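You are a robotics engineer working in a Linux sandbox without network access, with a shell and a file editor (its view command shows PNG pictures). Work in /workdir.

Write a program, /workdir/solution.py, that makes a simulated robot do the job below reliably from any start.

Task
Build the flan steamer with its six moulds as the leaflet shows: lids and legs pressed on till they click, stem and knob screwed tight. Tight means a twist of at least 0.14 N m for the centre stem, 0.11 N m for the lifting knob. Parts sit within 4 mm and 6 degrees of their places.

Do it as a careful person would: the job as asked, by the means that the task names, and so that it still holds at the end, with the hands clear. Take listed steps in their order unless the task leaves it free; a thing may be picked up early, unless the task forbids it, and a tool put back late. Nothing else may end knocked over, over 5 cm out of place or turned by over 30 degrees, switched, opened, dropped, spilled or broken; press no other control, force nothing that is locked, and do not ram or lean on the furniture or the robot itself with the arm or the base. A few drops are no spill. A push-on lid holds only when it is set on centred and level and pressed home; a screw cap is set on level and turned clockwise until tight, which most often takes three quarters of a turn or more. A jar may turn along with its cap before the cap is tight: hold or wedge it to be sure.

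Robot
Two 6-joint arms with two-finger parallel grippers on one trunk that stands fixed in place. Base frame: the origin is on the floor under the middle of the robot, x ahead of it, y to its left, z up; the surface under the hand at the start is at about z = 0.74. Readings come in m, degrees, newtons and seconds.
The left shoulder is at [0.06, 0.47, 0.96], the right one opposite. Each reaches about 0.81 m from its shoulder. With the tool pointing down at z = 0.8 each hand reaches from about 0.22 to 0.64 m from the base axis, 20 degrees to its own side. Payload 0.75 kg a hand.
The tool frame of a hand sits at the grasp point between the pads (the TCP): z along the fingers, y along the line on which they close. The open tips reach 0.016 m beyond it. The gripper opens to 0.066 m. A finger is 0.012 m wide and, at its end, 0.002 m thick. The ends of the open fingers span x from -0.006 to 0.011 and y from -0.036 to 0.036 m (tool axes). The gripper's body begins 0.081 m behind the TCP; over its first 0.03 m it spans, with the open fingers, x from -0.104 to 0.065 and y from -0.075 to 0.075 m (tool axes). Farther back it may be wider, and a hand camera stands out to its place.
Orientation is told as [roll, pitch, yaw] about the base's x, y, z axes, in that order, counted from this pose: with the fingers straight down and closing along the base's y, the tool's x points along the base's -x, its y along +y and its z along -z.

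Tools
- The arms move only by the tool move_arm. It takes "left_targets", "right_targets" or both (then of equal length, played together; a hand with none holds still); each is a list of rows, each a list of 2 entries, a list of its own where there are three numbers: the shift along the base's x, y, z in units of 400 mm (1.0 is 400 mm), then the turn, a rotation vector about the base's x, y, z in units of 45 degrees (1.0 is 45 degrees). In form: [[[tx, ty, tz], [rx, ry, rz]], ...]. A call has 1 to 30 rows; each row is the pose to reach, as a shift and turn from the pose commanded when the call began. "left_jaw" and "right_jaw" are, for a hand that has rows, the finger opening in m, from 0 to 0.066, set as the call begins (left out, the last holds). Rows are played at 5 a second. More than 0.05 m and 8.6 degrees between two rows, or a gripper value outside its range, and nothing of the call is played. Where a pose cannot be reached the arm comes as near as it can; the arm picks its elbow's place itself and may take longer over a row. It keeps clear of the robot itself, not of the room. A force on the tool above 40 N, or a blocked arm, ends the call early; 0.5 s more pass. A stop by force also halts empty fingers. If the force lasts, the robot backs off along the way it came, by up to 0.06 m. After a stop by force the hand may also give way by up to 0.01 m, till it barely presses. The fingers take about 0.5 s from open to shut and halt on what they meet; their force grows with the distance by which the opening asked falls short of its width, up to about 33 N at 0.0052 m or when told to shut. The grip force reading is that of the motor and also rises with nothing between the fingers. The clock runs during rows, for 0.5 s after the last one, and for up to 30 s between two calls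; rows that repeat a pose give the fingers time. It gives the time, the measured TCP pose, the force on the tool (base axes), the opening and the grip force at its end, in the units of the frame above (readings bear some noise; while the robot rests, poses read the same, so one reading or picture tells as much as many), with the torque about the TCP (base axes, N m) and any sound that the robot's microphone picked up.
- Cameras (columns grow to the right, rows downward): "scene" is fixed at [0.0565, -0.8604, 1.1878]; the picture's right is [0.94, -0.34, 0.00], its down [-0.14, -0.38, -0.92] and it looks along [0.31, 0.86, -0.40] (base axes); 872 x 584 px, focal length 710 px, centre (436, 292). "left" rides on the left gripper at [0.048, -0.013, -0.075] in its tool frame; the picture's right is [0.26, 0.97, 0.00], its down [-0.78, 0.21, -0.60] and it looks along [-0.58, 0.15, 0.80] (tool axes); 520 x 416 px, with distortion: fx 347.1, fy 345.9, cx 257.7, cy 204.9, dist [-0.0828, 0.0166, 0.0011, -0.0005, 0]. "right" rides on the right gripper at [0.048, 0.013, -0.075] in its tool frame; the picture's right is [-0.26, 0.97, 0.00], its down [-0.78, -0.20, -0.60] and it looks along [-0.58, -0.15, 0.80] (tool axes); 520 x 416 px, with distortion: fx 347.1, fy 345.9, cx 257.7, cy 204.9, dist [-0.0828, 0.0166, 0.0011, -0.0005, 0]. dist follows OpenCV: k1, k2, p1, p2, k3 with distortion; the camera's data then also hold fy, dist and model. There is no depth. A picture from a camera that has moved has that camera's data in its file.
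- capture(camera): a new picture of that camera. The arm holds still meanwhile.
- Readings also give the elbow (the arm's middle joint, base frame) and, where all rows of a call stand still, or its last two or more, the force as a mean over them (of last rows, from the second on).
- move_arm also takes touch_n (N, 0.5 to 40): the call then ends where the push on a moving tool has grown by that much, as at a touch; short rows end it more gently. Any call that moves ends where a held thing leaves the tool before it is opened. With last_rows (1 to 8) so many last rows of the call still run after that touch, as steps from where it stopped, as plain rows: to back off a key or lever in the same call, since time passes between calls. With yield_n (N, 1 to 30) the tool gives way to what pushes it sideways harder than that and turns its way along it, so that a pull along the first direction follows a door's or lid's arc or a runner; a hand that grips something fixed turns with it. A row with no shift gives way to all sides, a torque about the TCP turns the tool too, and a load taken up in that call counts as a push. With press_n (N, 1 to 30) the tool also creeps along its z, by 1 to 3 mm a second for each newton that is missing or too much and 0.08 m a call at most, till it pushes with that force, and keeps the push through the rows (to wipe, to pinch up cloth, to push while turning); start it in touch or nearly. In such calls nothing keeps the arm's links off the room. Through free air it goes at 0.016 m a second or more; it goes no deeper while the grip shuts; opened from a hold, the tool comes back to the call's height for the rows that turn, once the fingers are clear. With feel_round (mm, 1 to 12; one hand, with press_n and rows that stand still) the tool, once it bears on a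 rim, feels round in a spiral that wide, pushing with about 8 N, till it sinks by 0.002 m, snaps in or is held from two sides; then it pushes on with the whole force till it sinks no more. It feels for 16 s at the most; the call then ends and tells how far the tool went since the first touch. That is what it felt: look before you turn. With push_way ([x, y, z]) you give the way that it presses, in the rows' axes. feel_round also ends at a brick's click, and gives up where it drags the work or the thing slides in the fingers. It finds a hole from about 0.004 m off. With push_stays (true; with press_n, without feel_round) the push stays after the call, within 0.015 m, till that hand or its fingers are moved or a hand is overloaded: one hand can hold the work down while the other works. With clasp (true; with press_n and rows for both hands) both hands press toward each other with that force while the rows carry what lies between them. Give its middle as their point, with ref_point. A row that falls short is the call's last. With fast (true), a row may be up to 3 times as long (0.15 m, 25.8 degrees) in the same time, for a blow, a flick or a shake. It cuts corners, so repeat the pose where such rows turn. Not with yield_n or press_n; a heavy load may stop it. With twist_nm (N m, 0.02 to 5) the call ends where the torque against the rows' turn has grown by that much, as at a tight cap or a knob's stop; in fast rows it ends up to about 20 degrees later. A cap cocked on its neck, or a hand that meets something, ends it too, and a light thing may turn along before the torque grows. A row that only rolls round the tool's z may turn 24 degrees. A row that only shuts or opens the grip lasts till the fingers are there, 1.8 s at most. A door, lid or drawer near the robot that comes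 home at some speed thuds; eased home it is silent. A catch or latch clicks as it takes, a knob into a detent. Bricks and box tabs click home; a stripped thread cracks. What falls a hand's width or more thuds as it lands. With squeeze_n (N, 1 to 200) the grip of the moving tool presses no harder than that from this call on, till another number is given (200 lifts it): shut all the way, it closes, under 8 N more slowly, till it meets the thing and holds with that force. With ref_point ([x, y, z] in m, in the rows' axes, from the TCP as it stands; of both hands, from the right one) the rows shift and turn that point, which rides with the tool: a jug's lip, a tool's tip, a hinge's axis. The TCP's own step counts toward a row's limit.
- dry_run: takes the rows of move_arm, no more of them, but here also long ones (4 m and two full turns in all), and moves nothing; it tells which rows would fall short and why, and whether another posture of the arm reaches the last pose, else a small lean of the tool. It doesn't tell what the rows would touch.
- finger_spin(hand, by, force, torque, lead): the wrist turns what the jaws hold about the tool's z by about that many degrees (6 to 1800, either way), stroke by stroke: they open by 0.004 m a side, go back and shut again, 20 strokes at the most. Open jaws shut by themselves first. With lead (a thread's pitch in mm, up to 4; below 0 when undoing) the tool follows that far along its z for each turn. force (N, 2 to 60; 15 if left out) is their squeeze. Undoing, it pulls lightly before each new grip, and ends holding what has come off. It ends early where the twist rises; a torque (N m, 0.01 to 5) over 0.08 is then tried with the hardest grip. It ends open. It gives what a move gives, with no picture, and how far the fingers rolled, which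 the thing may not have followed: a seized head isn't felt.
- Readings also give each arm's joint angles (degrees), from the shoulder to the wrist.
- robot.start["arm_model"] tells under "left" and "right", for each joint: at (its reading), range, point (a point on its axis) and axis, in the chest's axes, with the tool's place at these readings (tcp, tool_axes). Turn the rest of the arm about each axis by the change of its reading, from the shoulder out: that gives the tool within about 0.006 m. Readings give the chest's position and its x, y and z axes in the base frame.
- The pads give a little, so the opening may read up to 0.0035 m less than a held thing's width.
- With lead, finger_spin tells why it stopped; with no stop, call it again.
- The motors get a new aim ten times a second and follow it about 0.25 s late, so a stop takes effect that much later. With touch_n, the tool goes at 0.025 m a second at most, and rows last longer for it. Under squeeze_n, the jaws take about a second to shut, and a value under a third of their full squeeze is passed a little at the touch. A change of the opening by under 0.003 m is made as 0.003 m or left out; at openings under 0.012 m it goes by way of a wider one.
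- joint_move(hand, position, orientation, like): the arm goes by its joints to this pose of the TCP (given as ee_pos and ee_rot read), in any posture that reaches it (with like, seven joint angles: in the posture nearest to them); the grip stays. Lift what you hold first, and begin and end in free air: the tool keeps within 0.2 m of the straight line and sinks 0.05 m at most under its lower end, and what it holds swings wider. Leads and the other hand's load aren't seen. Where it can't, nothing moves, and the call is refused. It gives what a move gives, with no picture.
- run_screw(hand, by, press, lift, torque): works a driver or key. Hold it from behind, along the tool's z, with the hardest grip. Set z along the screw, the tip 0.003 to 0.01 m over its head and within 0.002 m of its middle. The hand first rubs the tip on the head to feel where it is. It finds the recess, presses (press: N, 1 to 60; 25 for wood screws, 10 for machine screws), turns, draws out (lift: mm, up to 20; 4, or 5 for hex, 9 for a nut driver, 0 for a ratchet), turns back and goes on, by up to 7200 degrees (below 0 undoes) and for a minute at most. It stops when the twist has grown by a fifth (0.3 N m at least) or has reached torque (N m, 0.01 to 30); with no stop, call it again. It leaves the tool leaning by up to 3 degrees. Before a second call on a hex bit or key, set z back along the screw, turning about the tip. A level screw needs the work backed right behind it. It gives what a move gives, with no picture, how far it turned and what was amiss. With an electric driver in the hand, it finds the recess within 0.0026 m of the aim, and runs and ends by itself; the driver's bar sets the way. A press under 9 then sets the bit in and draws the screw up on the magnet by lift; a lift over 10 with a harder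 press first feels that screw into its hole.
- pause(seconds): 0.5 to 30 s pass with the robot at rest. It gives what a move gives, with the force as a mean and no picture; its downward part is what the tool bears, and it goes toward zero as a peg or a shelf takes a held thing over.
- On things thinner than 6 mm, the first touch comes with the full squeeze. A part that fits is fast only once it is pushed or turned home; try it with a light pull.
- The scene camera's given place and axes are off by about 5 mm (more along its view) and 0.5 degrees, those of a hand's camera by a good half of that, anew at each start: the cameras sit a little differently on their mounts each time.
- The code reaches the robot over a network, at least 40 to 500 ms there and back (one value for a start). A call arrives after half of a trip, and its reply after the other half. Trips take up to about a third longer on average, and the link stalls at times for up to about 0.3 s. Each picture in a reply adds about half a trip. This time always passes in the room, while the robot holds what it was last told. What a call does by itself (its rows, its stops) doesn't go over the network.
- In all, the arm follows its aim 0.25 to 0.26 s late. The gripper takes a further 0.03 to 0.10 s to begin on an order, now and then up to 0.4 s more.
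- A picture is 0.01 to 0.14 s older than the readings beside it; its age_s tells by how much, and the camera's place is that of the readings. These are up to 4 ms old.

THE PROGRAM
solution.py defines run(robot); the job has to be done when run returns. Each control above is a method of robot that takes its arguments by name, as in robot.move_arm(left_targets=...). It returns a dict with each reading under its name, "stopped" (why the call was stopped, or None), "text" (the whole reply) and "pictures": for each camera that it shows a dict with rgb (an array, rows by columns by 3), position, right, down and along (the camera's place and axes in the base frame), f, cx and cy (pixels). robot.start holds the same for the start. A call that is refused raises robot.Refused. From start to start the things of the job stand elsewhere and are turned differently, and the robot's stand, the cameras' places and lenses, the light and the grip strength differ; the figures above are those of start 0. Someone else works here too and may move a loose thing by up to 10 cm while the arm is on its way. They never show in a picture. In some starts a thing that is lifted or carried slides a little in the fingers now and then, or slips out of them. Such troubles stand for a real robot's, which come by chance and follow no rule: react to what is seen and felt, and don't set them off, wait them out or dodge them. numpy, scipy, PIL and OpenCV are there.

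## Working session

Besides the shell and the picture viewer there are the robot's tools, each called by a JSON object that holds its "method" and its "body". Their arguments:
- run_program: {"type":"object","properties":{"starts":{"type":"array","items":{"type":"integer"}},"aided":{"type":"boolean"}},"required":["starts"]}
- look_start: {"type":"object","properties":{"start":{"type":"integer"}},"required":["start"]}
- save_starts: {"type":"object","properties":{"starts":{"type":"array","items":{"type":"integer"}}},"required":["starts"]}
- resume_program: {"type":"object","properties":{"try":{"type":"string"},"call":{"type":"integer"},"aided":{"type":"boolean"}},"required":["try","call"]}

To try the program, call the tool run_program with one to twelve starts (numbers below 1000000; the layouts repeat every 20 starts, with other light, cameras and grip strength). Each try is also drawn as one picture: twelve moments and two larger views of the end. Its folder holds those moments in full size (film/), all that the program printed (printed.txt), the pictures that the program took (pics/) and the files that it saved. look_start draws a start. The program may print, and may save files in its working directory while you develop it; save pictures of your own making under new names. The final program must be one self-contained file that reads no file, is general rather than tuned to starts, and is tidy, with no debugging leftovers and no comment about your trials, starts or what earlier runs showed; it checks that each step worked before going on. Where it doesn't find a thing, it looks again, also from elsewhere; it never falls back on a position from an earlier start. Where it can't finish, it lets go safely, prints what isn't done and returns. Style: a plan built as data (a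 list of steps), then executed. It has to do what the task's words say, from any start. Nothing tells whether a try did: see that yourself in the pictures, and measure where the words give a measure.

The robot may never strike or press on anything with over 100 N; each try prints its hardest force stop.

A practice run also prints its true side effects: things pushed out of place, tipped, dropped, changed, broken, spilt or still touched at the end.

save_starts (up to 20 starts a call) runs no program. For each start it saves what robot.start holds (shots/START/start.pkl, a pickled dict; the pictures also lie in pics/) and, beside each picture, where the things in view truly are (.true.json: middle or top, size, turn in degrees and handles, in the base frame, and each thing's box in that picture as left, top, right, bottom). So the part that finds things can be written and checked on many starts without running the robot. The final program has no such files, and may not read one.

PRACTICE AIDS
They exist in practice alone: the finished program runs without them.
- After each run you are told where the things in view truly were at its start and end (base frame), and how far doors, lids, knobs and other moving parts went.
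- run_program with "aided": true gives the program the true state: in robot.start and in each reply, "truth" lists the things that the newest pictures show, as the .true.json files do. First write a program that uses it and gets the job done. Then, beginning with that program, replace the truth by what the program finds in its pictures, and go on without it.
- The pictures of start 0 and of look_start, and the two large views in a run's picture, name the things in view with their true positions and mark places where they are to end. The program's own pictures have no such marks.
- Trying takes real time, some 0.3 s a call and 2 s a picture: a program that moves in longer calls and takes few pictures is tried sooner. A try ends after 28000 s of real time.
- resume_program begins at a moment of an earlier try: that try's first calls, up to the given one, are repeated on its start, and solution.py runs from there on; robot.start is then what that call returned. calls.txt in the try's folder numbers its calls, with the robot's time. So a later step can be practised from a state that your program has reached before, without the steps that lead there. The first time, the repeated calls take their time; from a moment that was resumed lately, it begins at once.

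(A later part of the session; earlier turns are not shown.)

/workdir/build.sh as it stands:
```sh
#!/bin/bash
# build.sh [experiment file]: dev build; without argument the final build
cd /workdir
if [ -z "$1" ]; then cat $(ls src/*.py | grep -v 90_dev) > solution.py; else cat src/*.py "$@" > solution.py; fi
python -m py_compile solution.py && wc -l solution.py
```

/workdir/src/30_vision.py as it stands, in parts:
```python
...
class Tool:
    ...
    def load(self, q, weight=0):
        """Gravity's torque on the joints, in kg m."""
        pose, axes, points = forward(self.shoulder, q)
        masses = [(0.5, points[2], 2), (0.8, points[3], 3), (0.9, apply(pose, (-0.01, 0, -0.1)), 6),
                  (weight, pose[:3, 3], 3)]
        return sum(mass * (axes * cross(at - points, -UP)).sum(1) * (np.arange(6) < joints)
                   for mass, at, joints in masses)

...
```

{"method": "run_program", "body": {"starts": [112,113,114,115,116,117,118,119,120,121,122,123]}}

```text
start 112: the program ran to its end; ended at 1176 s after 626 calls; force stops 0; side effects: none; picture: runs/041_start112/film.png
truly, at the start (base frame, m): steamer base middle [0.412, -0.071, 0.753], turned -96.0 degrees; pudding mould middle [0.475, 0.285, 0.765], turned -90.0 degrees; pudding mould middle [0.567, 0.168, 0.761], turned -8.0 degrees; pudding mould middle [0.462, 0.155, 0.765], turned -93.0 degrees; pudding mould middle [0.372, 0.295, 0.765], turned -15.0 degrees; pudding mould middle [0.498, 0.376, 0.761], turned 47.0 degrees; pudding mould middle [0.375, 0.105, 0.765], turned -90.0 degrees; steamer shelf middle [0.439, -0.305, 0.756], turned -90.0 degrees; mould lid middle [0.273, 0.287, 0.755], turned -90.0 degrees; mould lid middle [0.273, 0.195,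 0.755], turned -90.0 degrees; mould lid middle [0.273, 0.103, 0.755], turned -90.0 degrees; mould lid middle [0.273, -0.263, 0.755], turned -90.0 degrees; mould lid middle [0.251, -0.356, 0.755], turned 157.0 degrees; mould lid middle [0.273, -0.447, 0.755], turned -90.0 degrees; shelf leg middle [0.495, -0.423, 0.782], turned -90.0 degrees; shelf leg middle [0.46, -0.467, 0.782], turned -90.0 degrees
truly, at the end (base frame, m): steamer base middle [0.302, -0.047, 0.753], turned -91.0 degrees; pudding mould middle [0.329, -0.003, 0.774], turned -148.0 degrees; pudding mould middle [0.329, -0.003, 0.845], turned -73.0 degrees; pudding mould middle [0.25, -0.047, 0.845], turned -99.0 degrees; pudding mould middle [0.328, -0.093, 0.774], turned -54.0 degrees; pudding mould middle [0.251, -0.046, 0.774], turned 11.0 degrees; pudding mould middle [0.328, -0.093, 0.845], turned -115.0 degrees; steamer shelf middle [0.302, -0.048, 0.833], turned -91.0 degrees; mould lid middle [0.329, -0.003, 0.8], turned -137.0 degrees; mould lid middle [0.329, -0.003, 0.871], turned -76.0 degrees; mould lid middle [0.25, -0.047, 0.871], turned 165.0 degrees; mould lid middle [0.328, -0.093, 0.871], turned -60.0 degrees; mould lid middle [0.251, -0.046, 0.8], turned -143.0 degrees; mould lid middle [0.328, -0.093, 0.8], turned -120.0 degrees; shelf leg middle [0.268, -0.106, 0.792], turned -30.0 degrees; shelf leg middle [0.27, 0.012, 0.792], turned -30.0 degrees
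The steamer is built.

start 113: the program ran to its end; ended at 1181 s after 631 calls; force stops 0; side effects: none; picture: runs/041_start113/film.png
truly, at the start (base frame, m): steamer base middle [0.484, -0.045, 0.753], turned -108.0 degrees; pudding mould middle [0.619, 0.371, 0.761], turned 106.0 degrees; pudding mould middle [0.506, 0.305, 0.765], turned 25.0 degrees; pudding mould middle [0.537, 0.153, 0.765], turned -70.0 degrees; pudding mould middle [0.425, 0.335, 0.765], turned -90.0 degrees; pudding mould middle [0.41, 0.426, 0.761], turned -171.0 degrees; pudding mould middle [0.441, 0.143, 0.765], turned -71.0 degrees; steamer shelf middle [0.489, -0.255, 0.756], turned -90.0 degrees; mould lid middle [0.338, 0.335, 0.755], turned -102.0 degrees; mould lid middle [0.356, 0.235, 0.755], turned 178.0 degrees; mould lid middle [0.323, 0.153, 0.755], turned -90.0 degrees; mould lid middle [0.3, -0.22, 0.755], turned 16.0 degrees; mould lid middle [0.323, -0.305, 0.755], turned -90.0 degrees; mould lid middle [0.323, -0.397, 0.755], turned -90.0 degrees; shelf leg middle [0.545, -0.373, 0.782], turned -90.0 degrees; shelf leg middle [0.51, -0.417, 0.782], turned -90.0 degrees
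truly, at the end (base frame, m): steamer base middle [0.31, -0.03, 0.753], turned -89.0 degrees; pudding mould middle [0.257, -0.03, 0.845], turned 88.0 degrees; pudding mould middle [0.258, -0.03, 0.774], turned -144.0 degrees; pudding mould middle [0.337, -0.074, 0.774], turned 133.0 degrees; pudding mould middle [0.336, -0.075, 0.845], turned -97.0 degrees; steamer shelf middle [0.309, -0.03, 0.833], turned -89.0 degrees; mould lid middle [0.335, 0.015, 0.871], turned 165.0 degrees; mould lid middle [0.336, -0.075, 0.871], turned -74.0 degrees; mould lid middle [0.257, -0.03, 0.871], turned 78.0 degrees; mould lid middle [0.258, -0.03, 0.8], turned -166.0 degrees; mould lid middle [0.337, -0.074, 0.8], turned -103.0 degrees; shelf leg middle [0.277, -0.089, 0.792], turned -44.0 degrees; shelf leg middle [0.378, -0.029, 0.792], turned -29.0 degrees; centre stem middle [0.31, -0.03, 0.831], turned -59.0 degrees; lifting knob middle [0.31, -0.03, 0.912], turned -136.0 degrees; blue spares tray middle [0.425, -0.305, 0.749], turned -90.0 degrees
put_on lid: a lid is not where it was
The steamer is built.

start 114: the program ran to its end; ended at 1127 s after 664 calls; force stops 0; side effects: none; picture: runs/041_start114/film.png
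truly, at the start (base frame, m): steamer base middle [0.481, -0.033, 0.753], turned -71.0 degrees; pudding mould middle [0.64, 0.376, 0.761], turned 129.0 degrees; pudding mould middle [0.711, 0.244, 0.761], turned -165.0 degrees; pudding mould middle [0.517, 0.163, 0.765], turned -87.0 degrees; pudding mould middle [0.394, 0.416, 0.761], turned 112.0 degrees; pudding mould middle [0.445, 0.331, 0.765], turned 164.0 degrees; pudding mould middle [0.417, 0.158, 0.765], turned -87.0 degrees; steamer shelf middle [0.489, -0.255, 0.756], turned -90.0 degrees; mould lid middle [0.306, 0.335, 0.755], turned -87.0 degrees; mould lid middle [0.371, 0.236, 0.755], turned -91.0 degrees; mould lid middle [0.315, 0.151, 0.755], turned -87.0 degrees; mould lid middle [0.325, -0.223, 0.755], turned 95.0 degrees; mould lid middle [0.323, -0.305, 0.755], turned -90.0 degrees; mould lid middle [0.349, -0.507, 0.751], turned -120.0 degrees; shelf leg middle [0.545, -0.373, 0.782], turned -90.0 degrees; shelf leg middle [0.51, -0.417, 0.782], turned -90.0 degrees
truly, at the end (base frame, m): steamer base middle [0.298, -0.024, 0.753], turned -90.0 degrees; pudding mould middle [0.246, -0.025, 0.845], turned 103.0 degrees; pudding mould middle [0.324, 0.02, 0.845], turned 127.0 degrees; pudding mould middle [0.324, -0.07, 0.845], turned -122.0 degrees; pudding mould middle [0.325, -0.069, 0.774], turned 83.0 degrees; pudding mould middle [0.247, -0.025, 0.774], turned 143.0 degrees; pudding mould middle [0.325, 0.021, 0.774], turned -111.0 degrees; steamer shelf middle [0.298, -0.024, 0.833], turned -90.0 degrees; mould lid middle [0.325, 0.021, 0.8], turned -117.0 degrees; mould lid middle [0.324, 0.02, 0.871], turned -106.0 degrees; mould lid middle [0.246, -0.025, 0.871], turned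 -133.0 degrees; mould lid middle [0.324, -0.07, 0.871], turned 110.0 degrees; mould lid middle [0.247, -0.025, 0.8], turned -61.0 degrees; mould lid middle [0.325, -0.069, 0.8], turned -44.0 degrees; shelf leg middle [0.367, -0.024, 0.792], turned -46.0 degrees; shelf leg middle [0.264, 0.034, 0.792], turned -120.0 degrees
put_on mould: a part slipped out
put_on mould: a mould is not where it was
The steamer is built.

start 115: the program ran to its end; ended at 1247 s after 619 calls; force stops 0; side effects: none; picture: runs/041_start115/film.png
truly, at the start (base frame, m): steamer base middle [0.506, -0.032, 0.753], turned -119.0 degrees; pudding mould middle [0.553, 0.334, 0.765], turned -138.0 degrees; pudding mould middle [0.554, 0.243, 0.765], turned -105.0 degrees; pudding mould middle [0.525, 0.155, 0.765], turned -90.0 degrees; pudding mould middle [0.531, 0.427, 0.761], turned 7.0 degrees; pudding mould middle [0.435, 0.417, 0.761], turned 31.0 degrees; pudding mould middle [0.425, 0.155, 0.765], turned -90.0 degrees; steamer shelf middle [0.489, -0.255, 0.756], turned -90.0 degrees; mould lid middle [0.311, 0.329, 0.755], turned 29.0 degrees; mould lid middle [0.451, 0.255, 0.755], turned 25.0 degrees; mould lid middle [0.323, 0.153, 0.755], turned -90.0 degrees; mould lid middle [0.356, -0.219, 0.755], turned 79.0 degrees; mould lid middle [0.309, -0.328, 0.755], turned -13.0 degrees; mould lid middle [0.323, -0.483, 0.751], turned 7.0 degrees; shelf leg middle [0.545, -0.373, 0.782], turned -90.0 degrees; shelf leg middle [0.51, -0.417, 0.782], turned -90.0 degrees
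truly, at the end (base frame, m): steamer base middle [0.307, -0.022, 0.753], turned -92.0 degrees; pudding mould middle [0.331, -0.067, 0.845], turned 167.0 degrees; pudding mould middle [0.256, -0.019, 0.845], turned -101.0 degrees; pudding mould middle [0.335, 0.022, 0.845], turned -163.0 degrees; pudding mould middle [0.256, -0.019, 0.774], turned -80.0 degrees; pudding mould middle [0.332, -0.068, 0.774], turned -22.0 degrees; pudding mould middle [0.335, 0.022, 0.774], turned -119.0 degrees; steamer shelf middle [0.307, -0.021, 0.833], turned -92.0 degrees; mould lid middle [0.335, 0.022, 0.8], turned -3.0 degrees; mould lid middle [0.256, -0.019, 0.871], turned -7.0 degrees; mould lid middle [0.335, 0.022, 0.871], turned -137.0 degrees; mould lid middle [0.331, -0.067, 0.871], turned 92.0 degrees; mould lid middle [0.256, -0.019, 0.8], turned 15.0 degrees; mould lid middle [0.332, -0.068, 0.8], turned 81.0 degrees; shelf leg middle [0.375, -0.024, 0.792], turned -47.0 degrees; shelf leg middle [0.276, 0.039, 0.792], turned -123.0 degrees
The steamer is built.

start 116: the program ran to its end; ended at 1384 s after 642 calls; force stops 0; side effects: none; picture: runs/041_start116/film.png
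truly, at the start (base frame, m): steamer base middle [0.553, -0.052, 0.753], turned -85.0 degrees; pudding mould middle [0.663, 0.284, 0.761], turned 102.0 degrees; pudding mould middle [0.575, 0.195, 0.765], turned -90.0 degrees; pudding mould middle [0.575, 0.105, 0.765], turned -90.0 degrees; pudding mould middle [0.322, 0.372, 0.761], turned -113.0 degrees; pudding mould middle [0.495, 0.235, 0.765], turned -26.0 degrees; pudding mould middle [0.457, 0.08, 0.765], turned 71.0 degrees; steamer shelf middle [0.539, -0.305, 0.756], turned -90.0 degrees; mould lid middle [0.373, 0.287, 0.755], turned -90.0 degrees; mould lid middle [0.373, 0.195, 0.755], turned -90.0 degrees; mould lid middle [0.373, 0.103, 0.755], turned -90.0 degrees; mould lid middle [0.373, -0.263, 0.755], turned -90.0 degrees; mould lid middle [0.373, -0.355, 0.755], turned -90.0 degrees; mould lid middle [0.373, -0.447, 0.755], turned -90.0 degrees; shelf leg middle [0.595, -0.423, 0.782], turned -90.0 degrees; shelf leg middle [0.56, -0.467, 0.782], turned -90.0 degrees
truly, at the end (base frame, m): steamer base middle [0.356, -0.047, 0.753], turned -90.0 degrees; pudding mould middle [0.382, -0.092, 0.845], turned -127.0 degrees; pudding mould middle [0.303, -0.047, 0.845], turned -114.0 degrees; pudding mould middle [0.382, -0.092, 0.774], turned 179.0 degrees; pudding mould middle [0.382, -0.002, 0.774], turned -63.0 degrees; pudding mould middle [0.304, -0.046, 0.774], turned 43.0 degrees; steamer shelf middle [0.355, -0.046, 0.833], turned -90.0 degrees; mould lid middle [0.382, -0.002, 0.8], turned -120.0 degrees; mould lid middle [0.303, -0.047, 0.871], turned -105.0 degrees; mould lid middle [0.381, -0.002, 0.871], turned -166.0 degrees; mould lid middle [0.382, -0.092, 0.871], turned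 -74.0 degrees; mould lid middle [0.382, -0.092, 0.8], turned -59.0 degrees; mould lid middle [0.304, -0.046, 0.8], turned -105.0 degrees; shelf leg middle [0.322, -0.106, 0.792], turned -17.0 degrees; shelf leg middle [0.424, -0.047, 0.792], turned 16.0 degrees; centre stem middle [0.356, -0.047, 0.831], turned -23.0 degrees
The steamer is built.

start 117: the program ran to its end; ended at 1367 s after 679 calls; force stops 0; side effects: none; picture: runs/041_start117/film.png
truly, at the start (base frame, m): steamer base middle [0.508, 0.052, 0.753], turned -101.0 degrees; pudding mould middle [0.699, 0.422, 0.761], turned -97.0 degrees; pudding mould middle [0.697, 0.338, 0.761], turned 0.0 degrees; pudding mould middle [0.588, 0.255, 0.765], turned 15.0 degrees; pudding mould middle [0.325, 0.524, 0.761], turned -105.0 degrees; pudding mould middle [0.457, 0.343, 0.765], turned -89.0 degrees; pudding mould middle [0.457, 0.253, 0.765], turned -89.0 degrees; steamer shelf middle [0.539, -0.155, 0.756], turned -90.0 degrees; mould lid middle [0.341, 0.387, 0.755], turned -98.0 degrees; mould lid middle [0.487, 0.433, 0.755], turned 120.0 degrees; mould lid middle [0.355, 0.25, 0.755], turned -89.0 degrees; mould lid middle [0.389, -0.118, 0.755], turned 75.0 degrees; mould lid middle [0.389, -0.208, 0.755], turned -178.0 degrees; mould lid middle [0.373, -0.297, 0.755], turned -90.0 degrees; shelf leg middle [0.595, -0.273, 0.782], turned -90.0 degrees; shelf leg middle [0.56, -0.317, 0.782], turned -90.0 degrees
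truly, at the end (base frame, m): steamer base middle [0.35, 0.02, 0.753], turned -91.0 degrees; pudding mould middle [0.378, 0.065, 0.845], turned -165.0 degrees; pudding mould middle [0.299, 0.021, 0.845], turned -38.0 degrees; pudding mould middle [0.375, -0.026, 0.845], turned -20.0 degrees; pudding mould middle [0.376, -0.025, 0.774], turned -176.0 degrees; pudding mould middle [0.378, 0.065, 0.774], turned -145.0 degrees; pudding mould middle [0.299, 0.022, 0.774], turned -132.0 degrees; steamer shelf middle [0.35, 0.02, 0.833], turned -92.0 degrees; mould lid middle [0.299, 0.022, 0.8], turned -158.0 degrees; mould lid middle [0.299, 0.021, 0.871], turned 74.0 degrees; mould lid middle [0.378, 0.065, 0.8], turned -106.0 degrees; mould lid middle [0.378, 0.065, 0.871], turned 43.0 degrees; mould lid middle [0.375, -0.026, 0.871], turned -165.0 degrees; mould lid middle [0.376, -0.025, 0.8], turned -105.0 degrees; shelf leg middle [0.316, -0.038, 0.792], turned -59.0 degrees; shelf leg middle [0.318, 0.08, 0.792], turned 106.0 degrees
The steamer is built.

start 118: the program ran to its end; ended at 1625 s after 801 calls; force stops 0; side effects: none; picture: runs/041_start118/film.png
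truly, at the start (base frame, m): steamer base middle [0.575, 0.071, 0.753], turned -106.0 degrees; pudding mould middle [0.598, 0.444, 0.765], turned 109.0 degrees; pudding mould middle [0.792, 0.36, 0.761], turned -170.0 degrees; pudding mould middle [0.611, 0.25, 0.765], turned -92.0 degrees; pudding mould middle [0.497, 0.46, 0.765], turned 15.0 degrees; pudding mould middle [0.514, 0.342, 0.765], turned -92.0 degrees; pudding mould middle [0.524, 0.238, 0.765], turned 82.0 degrees; steamer shelf middle [0.589, -0.155, 0.756], turned -90.0 degrees; mould lid middle [0.415, 0.437, 0.755], turned -92.0 degrees; mould lid middle [0.412, 0.345, 0.755], turned -92.0 degrees; mould lid middle [0.409, 0.253, 0.755], turned -92.0 degrees; mould lid middle [0.423, -0.113, 0.755], turned -90.0 degrees; mould lid middle [0.423, -0.205, 0.755], turned -90.0 degrees; mould lid middle [0.405, -0.287, 0.755], turned -173.0 degrees; shelf leg middle [0.645, -0.273, 0.782], turned -90.0 degrees; shelf leg middle [0.61, -0.317, 0.782], turned -90.0 degrees
truly, at the end (base frame, m): steamer base middle [0.451, 0.072, 0.753], turned -98.0 degrees; pudding mould middle [0.472, 0.024, 0.845], turned 54.0 degrees; pudding mould middle [0.4, 0.079, 0.845], turned -123.0 degrees; pudding mould middle [0.482, 0.114, 0.845], turned -180.0 degrees; pudding mould middle [0.471, 0.024, 0.774], turned -44.0 degrees; pudding mould middle [0.483, 0.114, 0.774], turned -123.0 degrees; pudding mould middle [0.4, 0.079, 0.774], turned 69.0 degrees; steamer shelf middle [0.451, 0.072, 0.833], turned -97.0 degrees; mould lid middle [0.4, 0.079, 0.8], turned -142.0 degrees; mould lid middle [0.483, 0.114, 0.8], turned -113.0 degrees; mould lid middle [0.482, 0.114, 0.871], turned -102.0 degrees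; mould lid middle [0.472, 0.024, 0.871], turned -97.0 degrees; mould lid middle [0.4, 0.079, 0.871], turned -67.0 degrees; mould lid middle [0.471, 0.024, 0.8], turned -164.0 degrees; shelf leg middle [0.41, 0.018, 0.792], turned -52.0 degrees; shelf leg middle [0.426, 0.135, 0.792], turned -124.0 degrees
set_up base: a base is not where it was
put_on stem: the steamer was not where it had been
put_on stem: the steamer was not where it had been
put_on mould: a mould is not where it was
put_on lid: a lid is not between the fingers
put_on lid: a lid is not where it was
The steamer is built.

start 119: the program ran to its end; ended at 2358 s after 744 calls; force stops 0; side effects: flan lid5 is still touched; picture: runs/041_start119/film.png
truly, at the start (base frame, m): steamer base middle [0.457, -0.075, 0.753], turned -112.0 degrees; pudding mould middle [0.505, 0.312, 0.765], turned -56.0 degrees; pudding mould middle [0.541, 0.225, 0.765], turned 7.0 degrees; pudding mould middle [0.521, 0.077, 0.765], turned -52.0 degrees; pudding mould middle [0.272, 0.377, 0.761], turned -177.0 degrees; pudding mould middle [0.464, 0.193, 0.765], turned -177.0 degrees; pudding mould middle [0.404, 0.083, 0.765], turned -34.0 degrees; steamer shelf middle [0.489, -0.305, 0.756], turned -90.0 degrees; mould lid middle [0.3, 0.285, 0.755], turned 2.0 degrees; mould lid middle [0.323, 0.195, 0.755], turned -90.0 degrees; mould lid middle [0.323, 0.103, 0.755], turned -90.0 degrees; mould lid middle [0.323, -0.263, 0.755], turned -90.0 degrees; mould lid middle [0.323, -0.355, 0.755], turned -90.0 degrees; mould lid middle [0.468, -0.534, 0.751], turned -7.0 degrees; shelf leg middle [0.545, -0.423, 0.782], turned -90.0 degrees; shelf leg middle [0.51, -0.467, 0.782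], turned -90.0 degrees
truly, at the end (base frame, m): steamer base middle [0.302, -0.046, 0.753], turned -88.0 degrees; pudding mould middle [0.251, -0.048, 0.774], turned -127.0 degrees; pudding mould middle [0.207, -0.138, 0.76], turned 145.0 degrees; pudding mould middle [0.33, -0.003, 0.851], turned -113.0 degrees; pudding mould middle [0.331, -0.089, 0.774], turned 130.0 degrees; pudding mould middle [0.327, 0.001, 0.774], turned 150.0 degrees; pudding mould middle [0.331, -0.089, 0.845], turned -68.0 degrees; steamer shelf middle [0.302, -0.045, 0.833], turned -87.0 degrees; mould lid middle [0.354, -0.011, 0.861], turned -113.0 degrees; mould lid middle [0.331, -0.089, 0.871], turned -57.0 degrees; mould lid middle [0.331, -0.089, 0.8], turned -87.0 degrees; mould lid middle [0.251, -0.048, 0.8], turned -59.0 degrees; mould lid middle [0.183, -0.14, 0.75], turned 67.0 degrees; shelf leg middle [0.272, -0.106, 0.792], turned -28.0 degrees; shelf leg middle [0.371, -0.043, 0.792], turned -87.0 degrees; centre stem middle [0.303, -0.046, 0.831], turned -43.0 degrees
tighten knob: the steamer was not found
tighten knob: the steamer was not found
tighten knob: the steamer was not found
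tighten knob: the steamer was not found
tighten knob: the steamer was not found
tighten knob: the steamer was not found
tighten knob: the steamer was not found
tighten knob: the steamer was not found
tighten knob: the steamer was not found
tighten knob: the steamer was not found
tighten knob: the steamer was not found
tighten knob: the steamer was not found
Stopped: 12 attempts failed. Not done: tighten knob

start 120: the program ran to its end; ended at 1279 s after 674 calls; force stops 0; side effects: none; picture: runs/041_start120/film.png
truly, at the start (base frame, m): steamer base middle [0.423, -0.04, 0.753], turned -102.0 degrees; pudding mould middle [0.644, 0.351, 0.761], turned 42.0 degrees; pudding mould middle [0.475, 0.245, 0.765], turned -90.0 degrees; pudding mould middle [0.475, 0.155, 0.765], turned -90.0 degrees; pudding mould middle [0.342, 0.427, 0.761], turned 44.0 degrees; pudding mould middle [0.375, 0.245, 0.765], turned -90.0 degrees; pudding mould middle [0.375, 0.155, 0.765], turned -90.0 degrees; steamer shelf middle [0.453, -0.261, 0.756], turned -90.0 degrees; mould lid middle [0.298, 0.337, 0.755], turned -13.0 degrees; mould lid middle [0.273, 0.245, 0.755], turned -90.0 degrees; mould lid middle [0.273, 0.153, 0.755], turned -90.0 degrees; mould lid middle [0.286, -0.22, 0.755], turned -90.0 degrees; mould lid middle [0.287, -0.312, 0.755], turned -90.0 degrees; mould lid middle [0.287, -0.404, 0.755], turned -90.0 degrees; shelf leg middle [0.509, -0.379, 0.782], turned -90.0 degrees; shelf leg middle [0.475, -0.423, 0.782], turned -90.0 degrees
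truly, at the end (base frame, m): steamer base middle [0.301, -0.027, 0.753], turned -90.0 degrees; pudding mould middle [0.327, 0.017, 0.845], turned -47.0 degrees; pudding mould middle [0.327, -0.073, 0.845], turned -126.0 degrees; pudding mould middle [0.249, -0.026, 0.845], turned -86.0 degrees; pudding mould middle [0.327, -0.072, 0.774], turned -21.0 degrees; pudding mould middle [0.249, -0.027, 0.774], turned -106.0 degrees; pudding mould middle [0.327, 0.017, 0.774], turned -115.0 degrees; steamer shelf middle [0.3, -0.027, 0.833], turned -91.0 degrees; mould lid middle [0.327, 0.017, 0.8], turned -44.0 degrees; mould lid middle [0.327, 0.017, 0.871], turned -75.0 degrees; mould lid middle [0.249, -0.026, 0.871], turned -165.0 degrees; mould lid middle [0.327, -0.073, 0.871], turned -104.0 degrees; mould lid middle [0.249, -0.027, 0.8], turned -60.0 degrees; mould lid middle [0.327, -0.072, 0.8], turned -119.0 degrees; shelf leg middle [0.267, -0.086, 0.792], turned -44.0 degrees; shelf leg middle [0.369, -0.028, 0.792], turned -45.0 degrees
The steamer is built.

start 121: the program ran to its end; ended at 1362 s after 633 calls; force stops 0; side effects: none; picture: runs/041_start121/film.png
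truly, at the start (base frame, m): steamer base middle [0.501, -0.012, 0.753], turned -94.0 degrees; pudding mould middle [0.518, 0.332, 0.765], turned -90.0 degrees; pudding mould middle [0.627, 0.303, 0.761], turned 164.0 degrees; pudding mould middle [0.515, 0.131, 0.765], turned -176.0 degrees; pudding mould middle [0.327, 0.426, 0.761], turned 178.0 degrees; pudding mould middle [0.418, 0.242, 0.765], turned -90.0 degrees; pudding mould middle [0.425, 0.128, 0.765], turned 167.0 degrees; steamer shelf middle [0.489, -0.255, 0.756], turned -90.0 degrees; mould lid middle [0.316, 0.333, 0.755], turned -90.0 degrees; mould lid middle [0.316, 0.241, 0.755], turned -90.0 degrees; mould lid middle [0.317, 0.149, 0.755], turned -90.0 degrees; mould lid middle [0.339, -0.213, 0.755], turned 119.0 degrees; mould lid middle [0.323, -0.305, 0.755], turned -90.0 degrees; mould lid middle [0.323, -0.397, 0.755], turned -90.0 degrees; shelf leg middle [0.545, -0.373, 0.782], turned -90.0 degrees; shelf leg middle [0.51, -0.417, 0.782], turned -90.0 degrees
truly, at the end (base frame, m): steamer base middle [0.303, -0.025, 0.753], turned -90.0 degrees; pudding mould middle [0.329, 0.021, 0.774], turned -145.0 degrees; pudding mould middle [0.329, 0.02, 0.845], turned 73.0 degrees; pudding mould middle [0.251, -0.024, 0.845], turned -168.0 degrees; pudding mould middle [0.33, -0.07, 0.774], turned 131.0 degrees; pudding mould middle [0.251, -0.025, 0.774], turned -114.0 degrees; pudding mould middle [0.329, -0.07, 0.845], turned 145.0 degrees; steamer shelf middle [0.303, -0.025, 0.833], turned -90.0 degrees; mould lid middle [0.329, 0.021, 0.8], turned -120.0 degrees; mould lid middle [0.329, 0.02, 0.871], turned -105.0 degrees; mould lid middle [0.251, -0.024, 0.871], turned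 -134.0 degrees; mould lid middle [0.329, -0.07, 0.871], turned 134.0 degrees; mould lid middle [0.251, -0.025, 0.8], turned -60.0 degrees; mould lid middle [0.33, -0.07, 0.8], turned -154.0 degrees; shelf leg middle [0.27, -0.084, 0.792], turned -46.0 degrees; shelf leg middle [0.372, -0.025, 0.792], turned -60.0 degrees
put_on lid: a lid is not where it was
The steamer is built.

start 122: the program ran to its end; ended at 1328 s after 675 calls; force stops 0; side effects: none; picture: runs/041_start122/film.png
truly, at the start (base frame, m): steamer base middle [0.539, -0.091, 0.753], turned -109.0 degrees; pudding mould middle [0.551, 0.288, 0.765], turned -10.0 degrees; pudding mould middle [0.721, 0.143, 0.761], turned -73.0 degrees; pudding mould middle [0.575, 0.105, 0.765], turned -90.0 degrees; pudding mould middle [0.488, 0.375, 0.761], turned -39.0 degrees; pudding mould middle [0.363, 0.367, 0.761], turned -173.0 degrees; pudding mould middle [0.492, 0.098, 0.765], turned 28.0 degrees; steamer shelf middle [0.539, -0.305, 0.756], turned -90.0 degrees; mould lid middle [0.36, 0.202, 0.755], turned -131.0 degrees; mould lid middle [0.529, 0.196, 0.755], turned 31.0 degrees; mould lid middle [0.373, 0.103, 0.755], turned -90.0 degrees; mould lid middle [0.373, -0.263, 0.755], turned -90.0 degrees; mould lid middle [0.365, -0.346, 0.755], turned -73.0 degrees; mould lid middle [0.379, -0.534, 0.751], turned 88.0 degrees; shelf leg middle [0.595, -0.423, 0.782], turned -90.0 degrees; shelf leg middle [0.56, -0.467, 0.782], turned -90.0 degrees
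truly, at the end (base frame, m): steamer base middle [0.364, -0.039, 0.753], turned -91.0 degrees; pudding mould middle [0.313, -0.038, 0.774], turned -70.0 degrees; pudding mould middle [0.313, -0.038, 0.845], turned -43.0 degrees; pudding mould middle [0.391, 0.005, 0.845], turned -146.0 degrees; pudding mould middle [0.392, 0.005, 0.774], turned -75.0 degrees; pudding mould middle [0.39, -0.084, 0.774], turned 130.0 degrees; steamer shelf middle [0.364, -0.039, 0.833], turned -91.0 degrees; mould lid middle [0.392, 0.005, 0.8], turned -147.0 degrees; mould lid middle [0.391, 0.005, 0.871], turned -1.0 degrees; mould lid middle [0.313, -0.038, 0.871], turned -136.0 degrees; mould lid middle [0.39, -0.084, 0.871], turned -61.0 degrees; mould lid middle [0.39, -0.084, 0.8], turned -44.0 degrees; mould lid middle [0.313, -0.038, 0.8], turned -154.0 degrees; shelf leg middle [0.329, -0.097, 0.792], turned -34.0 degrees; shelf leg middle [0.332, 0.02, 0.792], turned -32.0 degrees; centre stem middle [0.365, -0.039, 0.831], turned 88.0 degrees
put_on stem: a part slipped out
The steamer is built.

start 123: the program ran to its end; ended at 1175 s after 622 calls; force stops 0; side effects: none; picture: runs/041_start123/film.png
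truly, at the start (base frame, m): steamer base middle [0.498, -0.125, 0.753], turned -118.0 degrees; pudding mould middle [0.554, 0.223, 0.765], turned -114.0 degrees; pudding mould middle [0.669, 0.143, 0.761], turned 153.0 degrees; pudding mould middle [0.575, 0.055, 0.765], turned -90.0 degrees; pudding mould middle [0.475, 0.235, 0.765], turned -90.0 degrees; pudding mould middle [0.503, 0.126, 0.765], turned 173.0 degrees; pudding mould middle [0.475, 0.055, 0.765], turned -90.0 degrees; steamer shelf middle [0.553, -0.342, 0.756], turned 89.0 degrees; mould lid middle [0.414, 0.15, 0.755], turned 102.0 degrees; mould lid middle [0.457, 0.327, 0.751], turned 122.0 degrees; mould lid middle [0.373, 0.053, 0.755], turned -90.0 degrees; mould lid middle [0.373, -0.313, 0.755], turned -90.0 degrees; mould lid middle [0.373, -0.405, 0.755], turned -90.0 degrees; mould lid middle [0.35, -0.499, 0.755], turned -27.0 degrees; shelf leg middle [0.595, -0.473, 0.782], turned -90.0 degrees; shelf leg middle [0.56, -0.517, 0.782], turned -90.0 degrees
truly, at the end (base frame, m): steamer base middle [0.361, -0.086, 0.753], turned -88.0 degrees; pudding mould middle [0.31, -0.088, 0.774], turned -155.0 degrees; pudding mould middle [0.386, -0.04, 0.845], turned 108.0 degrees; pudding mould middle [0.309, -0.087, 0.845], turned -92.0 degrees; pudding mould middle [0.389, -0.13, 0.774], turned -129.0 degrees; pudding mould middle [0.386, -0.04, 0.774], turned 172.0 degrees; pudding mould middle [0.389, -0.129, 0.845], turned -103.0 degrees; steamer shelf middle [0.362, -0.085, 0.833], turned 152.0 degrees; mould lid middle [0.386, -0.04, 0.871], turned 90.0 degrees; mould lid middle [0.386, -0.04, 0.8], turned 79.0 degrees; mould lid middle [0.389, -0.129, 0.871], turned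 -117.0 degrees; mould lid middle [0.309, -0.087, 0.871], turned -58.0 degrees; mould lid middle [0.389, -0.13, 0.8], turned -57.0 degrees; mould lid middle [0.31, -0.088, 0.8], turned 20.0 degrees; shelf leg middle [0.33, -0.146, 0.792], turned -43.0 degrees; shelf leg middle [0.429, -0.083, 0.792], turned -103.0 degrees
The steamer is built.
```

```bash
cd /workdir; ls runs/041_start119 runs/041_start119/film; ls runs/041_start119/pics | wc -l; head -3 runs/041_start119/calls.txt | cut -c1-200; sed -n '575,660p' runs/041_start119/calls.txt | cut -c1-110
```

```text
runs/041_start119:
calls.txt
film
film.png
pics
printed.txt
solution.py

runs/041_start119/film:
00_0s.png
01_54s.png
02_141s.png
03_221s.png
04_343s.png
05_529s.png
06_734s.png
07_958s.png
08_1217s.png
09_1533s.png
10_1931s.png
11_2358s.png
374
1 0.8 s joint_move
2 3.4 s move_arm
3 3.4 s capture
575 980.7 s move_arm
576 982.1 s move_arm
577 983.9 s move_arm
578 989.5 s move_arm
579 992.7 s move_arm
580 993.5 s move_arm
581 993.6 s capture
582 995.7 s move_arm
583 995.8 s capture
584 997.1 s move_arm
585 998.3 s move_arm
586 999.8 s move_arm
587 1001.5 s move_arm
588 1006.1 s move_arm
589 1006.9 s joint_move
590 1007.0 s capture
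591 1009.0 s move_arm
592 1009.1 s capture
593 1010.5 s move_arm
594 1011.5 s move_arm
595 1017.7 s move_arm
596 1017.8 s capture
597 1022.2 s move_arm
598 1023.1 s move_arm
599 1024.9 s move_arm
600 1025.0 s capture
601 1036.6 s move_arm
602 1036.7 s capture
603 1044.8 s move_arm
604 1050.7 s move_arm
605 1050.8 s capture
606 1078.6 s move_arm
607 1078.7 s capture
608 1114.3 s move_arm
609 1114.3 s capture
610 1138.9 s move_arm
611 1140.6 s move_arm
612 1141.9 s move_arm
613 1145.7 s move_arm
614 1145.8 s capture
615 1153.1 s move_arm
616 1159.0 s move_arm
617 1159.0 s capture
618 1182.9 s move_arm
619 1183.0 s capture
620 1217.2 s move_arm
621 1217.3 s capture
622 1247.0 s move_arm
623 1248.7 s move_arm
624 1250.0 s move_arm
625 1253.8 s move_arm
626 1253.9 s capture
627 1263.0 s move_arm
628 1268.9 s move_arm
629 1268.9 s capture
630 1299.8 s move_arm
631 1299.9 s capture
632 1334.9 s move_arm
633 1335.0 s capture
634 1365.6 s move_arm
635 1367.4 s move_arm
636 1368.7 s move_arm
637 1372.5 s move_arm
638 1372.6 s capture
639 1382.3 s move_arm
640 1388.3 s move_arm
641 1388.4 s capture
642 1421.5 s move_arm
643 1421.6 s capture
644 1452.8 s move_arm
645 1452.9 s capture
646 1480.6 s move_arm
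647 1482.3 s move_arm
648 1483.1 s move_arm
649 1486.9 s move_arm
650 1487.0 s capture
651 1496.2 s move_arm
652 1502.0 s move_arm
653 1502.1 s capture
654 1533.4 s move_arm
655 1533.4 s capture
656 1568.3 s move_arm
657 1568.4 s capture
658 1598.1 s move_arm
659 1599.8 s move_arm
660 1601.1 s move_arm
```

View /workdir/runs/041_start119/film.png

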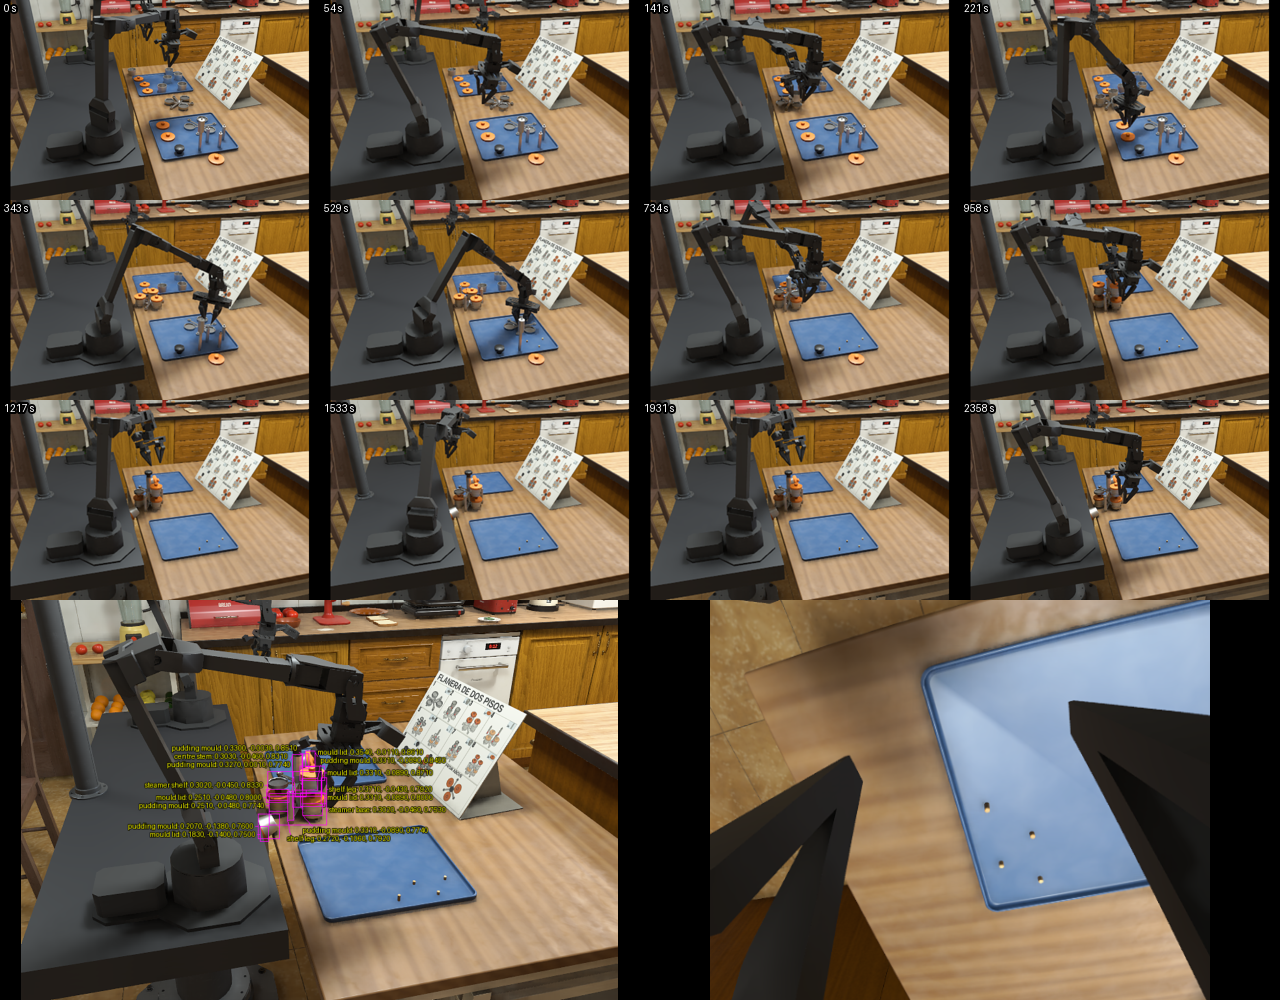

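```bash
cd /workdir && ls runs/041_start119/pics | grep png | sed -n '1,6p' | tr '\n' ' '; python - <<'EOF'
import glob,json,os
L=[l.split() for l in open('runs/041_start119/calls.txt')]
caps=[(int(l[0]),float(l[1])) for l in L if l[3]=='capture']
F=sorted(f for f in glob.glob('runs/041_start119/pics/*.png') if not os.path.basename(f).startswith('000'))
print(len(caps),len(F))
for c,f in zip(caps,F):
    if 545<c[0]<610:
        j=json.load(open(f[:-4]+'.json'));print(c,os.path.basename(f),[round(x,3) for x in j['position']],[round(x,2) for x in j['along']])
EOF
sed -n '545,575p' runs/041_start119/calls.txt | tr '\n' ';'
```

```text
000_left.png 000_right.png 000_scene.png 003_right.png 007_left.png 009_right.png 184 184
(546, 928.4) 596_left.png [0.284, -0.038, 0.955] [0.54, -0.58, -0.61]
(554, 942.1) 604_left.png [0.285, -0.037, 0.946] [0.54, -0.58, -0.61]
(556, 944.5) 606_left.png [0.286, -0.04, 0.956] [0.52, -0.55, -0.65]
(565, 964.7) 616_left.png [0.286, -0.04, 0.948] [0.54, -0.56, -0.63]
(567, 966.1) 618_left.png [0.286, -0.04, 0.957] [0.53, -0.55, -0.65]
(570, 974.0) 621_left.png [0.285, -0.04, 0.948] [0.53, -0.54, -0.65]
(581, 993.6) 632_right.png [0.303, -0.486, 0.892] [0.51, 0.28, -0.82]
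(583, 995.8) 634_right.png [0.301, -0.481, 0.85] [0.51, 0.29, -0.81]
(590, 1007.0) 641_right.png [0.268, -0.074, 1.035] [0.47, 0.38, -0.8]
(592, 1009.1) 644_right.png [0.266, -0.073, 1.016] [0.46, 0.39, -0.79]
(596, 1017.8) 648_right.png [0.267, -0.074, 1.006] [0.46, 0.39, -0.79]
(600, 1025.0) 652_right.png [0.267, -0.074, 1.041] [0.47, 0.39, -0.79]
(602, 1036.7) 654_right.png [0.349, -0.043, 1.05] [-0.56, -0.03, -0.83]
(605, 1050.8) 657_right.png [0.198, -0.117, 1.101] [0.36, 0.2, -0.91]
(607, 1078.7) 660_right.png [0.181, 0.013, 1.095] [0.4, -0.19, -0.9]
(609, 1114.3) 662_right.png [0.316, -0.17, 1.105] [0.01, 0.35, -0.94]
545 928.3 s move_arm;546 928.4 s capture;547 929.9 s move_arm;548 931.3 s move_arm;549 932.4 s move_arm;550 933.4 s move_arm;551 934.4 s move_arm;552 935.6 s move_arm;553 942.0 s move_arm;554 942.1 s capture;555 944.5 s move_arm;556 944.5 s capture;557 946.1 s move_arm;558 947.2 s move_arm;559 948.4 s move_arm;560 949.6 s move_arm;561 950.8 s move_arm;562 951.9 s move_arm;563 958.4 s move_arm;564 964.6 s move_arm;565 964.7 s capture;566 966.1 s move_arm;567 966.1 s capture;568 967.7 s move_arm;569 973.9 s move_arm;570 974.0 s capture;571 976.3 s move_arm;572 977.2 s move_arm;573 978.2 s move_arm;574 979.6 s move_arm;575 980.7 s move_arm;
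```

```bash
cd /workdir/runs/041_start119/pics && python - <<'EOF'
import cv2,glob,json,os,numpy as np
L=[l.split() for l in open('../calls.txt')]
caps=[int(l[0]) for l in L if l[3]=='capture']
F=sorted(f for f in glob.glob('*.png') if not f.startswith('000'))
S=[(c,f) for c,f in zip(caps,F) if 520<c<603]
S=S[-16:]
ims=[]
for c,f in S:
    im=cv2.resize(cv2.imread(f)[::-1,::-1].copy(),None,fx=.75,fy=.75,interpolation=cv2.INTER_AREA);cv2.putText(im,str(c)+f[3:5],(4,20),0,.7,(0,255,255),2);ims.append(im)
while len(ims)%4: ims.append(ims[0]*0)
cv2.imwrite('/workdir/tmp/m.png',np.vstack([np.hstack(ims[i:i+4]) for i in range(0,len(ims),4)]))
EOF
```

```text
(no output)
```

View /workdir/tmp/m.png

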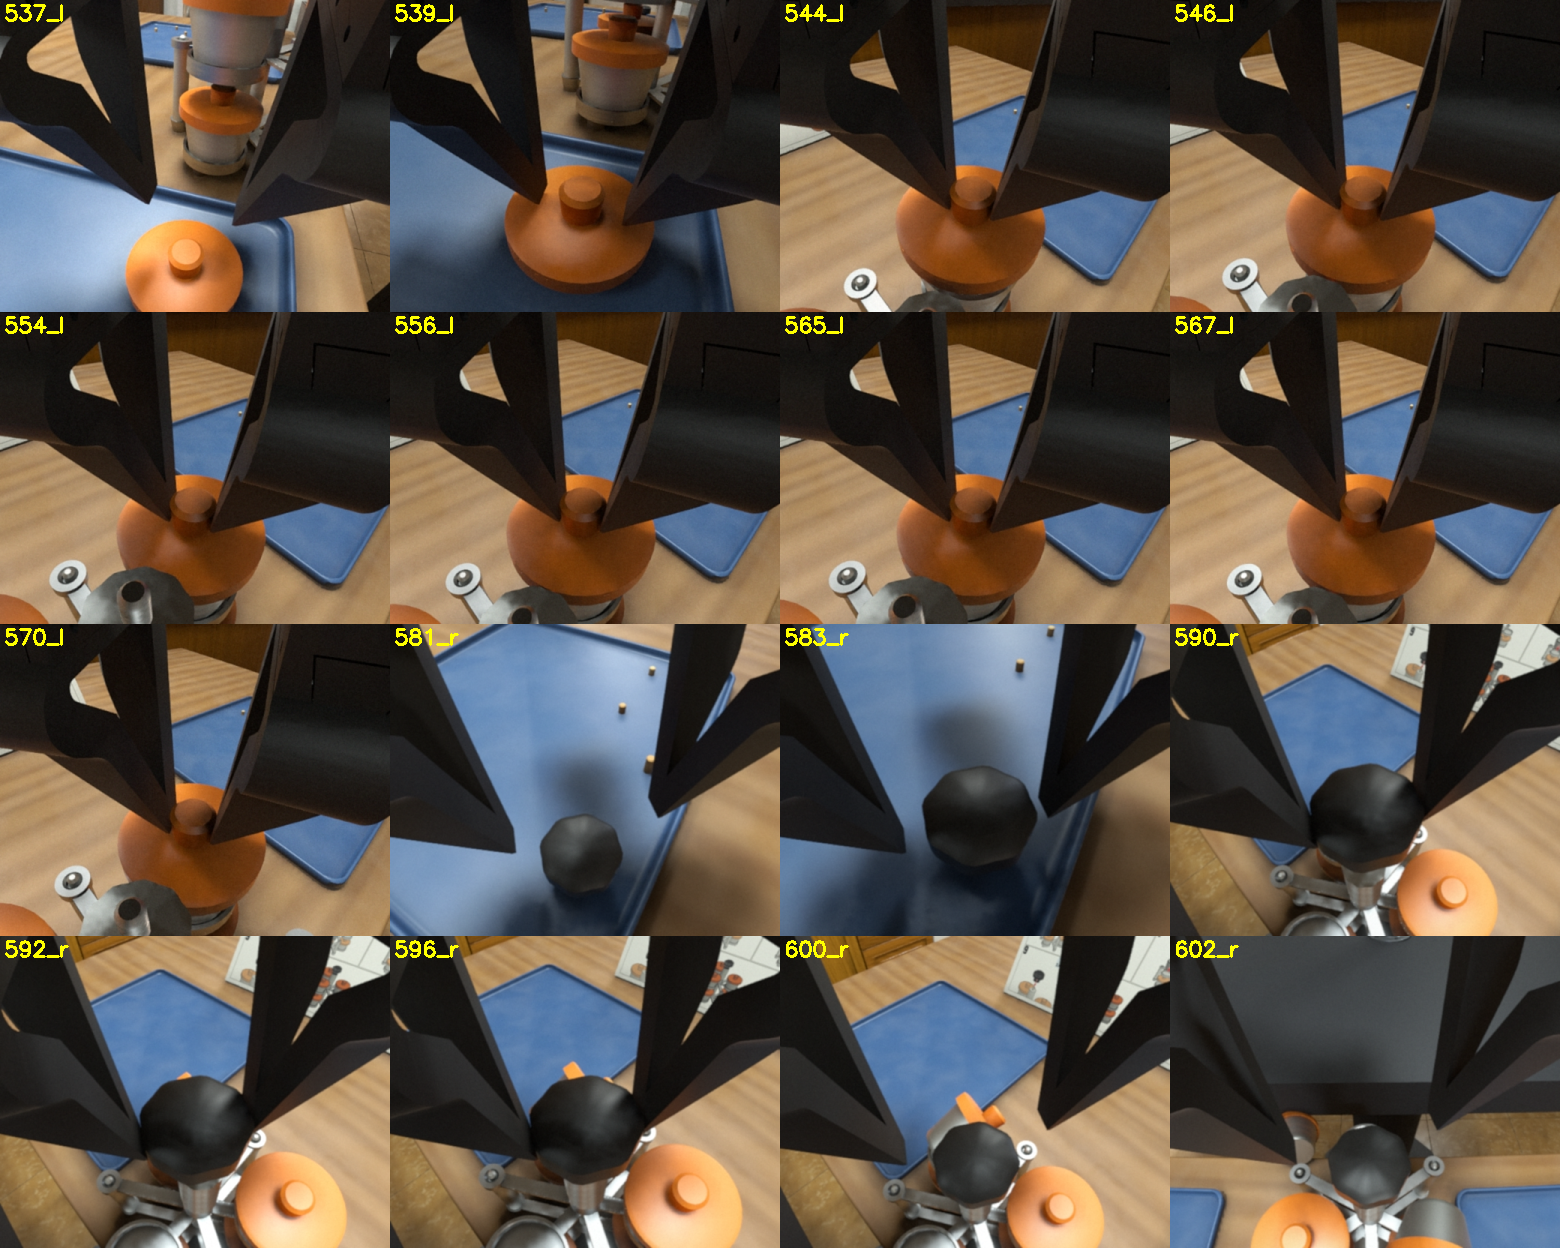

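```bash
cd /workdir && cat > solution.py <<'EOF'
def run(robot):
    print(robot.start["text"][:900])
    robot.capture(camera="scene")
    robot.capture(camera="left")
EOF
grep -h -A60 "===== put_on lid" runs/040_start10[1379]/log.txt | grep -E "bear|heard| in " | cut -c1-90 | head -24
```

```text
 135  312s   in [0.4 0.3 1.1] tilt 0.4 push 10.3
 136  314s    bear 6 push 14.1 [337.  -57.8 817.6]
 137  316s    bear 9 push 13.7 [336.9 -58.  817.6]
 138  317s    bear 12 push 16.3 [336.8 -58.1 817.4]
 139  318s    bear 15 push 20.1 [336.7 -58.3 817.2]
 140  320s    bear 18 push 18.7 [336.6 -58.7 817.2]
 141  321s    bear 21 push 21.7 [336.4 -59.  817.1]
 142  323s    bear 24 push 24.1 [336.4 -59.  817. ]
  #143 move_arm   heard: snap
 143  324s    bear 27 push 24.4 [336.3 -58.9 816. ]
 164  368s   in [ 0.1 -0.4  0.9] tilt 0.5 push 6.1
 165  371s    bear 6 push 11.5 [335.   27.7 817.5]
  #166 move_arm   heard: snap
 166  372s    bear 9 push 11.5 [334.9  28.3 816.5]
 491 1034s   in [-0.7  0.   1.2] tilt 0.3 push 2.9
 492 1036s    bear 6 push 8.2 [330.5  26.6 888.4]
 493 1037s    bear 9 push 11.9 [330.6  26.8 888.4]
 494 1039s    bear 12 push 16.5 [330.6  26.9 888.3]
 495 1040s    bear 15 push 15.8 [330.6  27.  888.2]
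 496 1041s    bear 18 push 18.0 [330.6  27.  888.1]
 497 1043s    bear 21 push 22.0 [330.7  27.1 888. ]
 498 1044s    bear 24 push 23.4 [330.7  27.3 887.9]
  #499 move_arm   heard: snap
 499 1045s    bear 27 push 28.1 [330.7  27.3 887. ]
```

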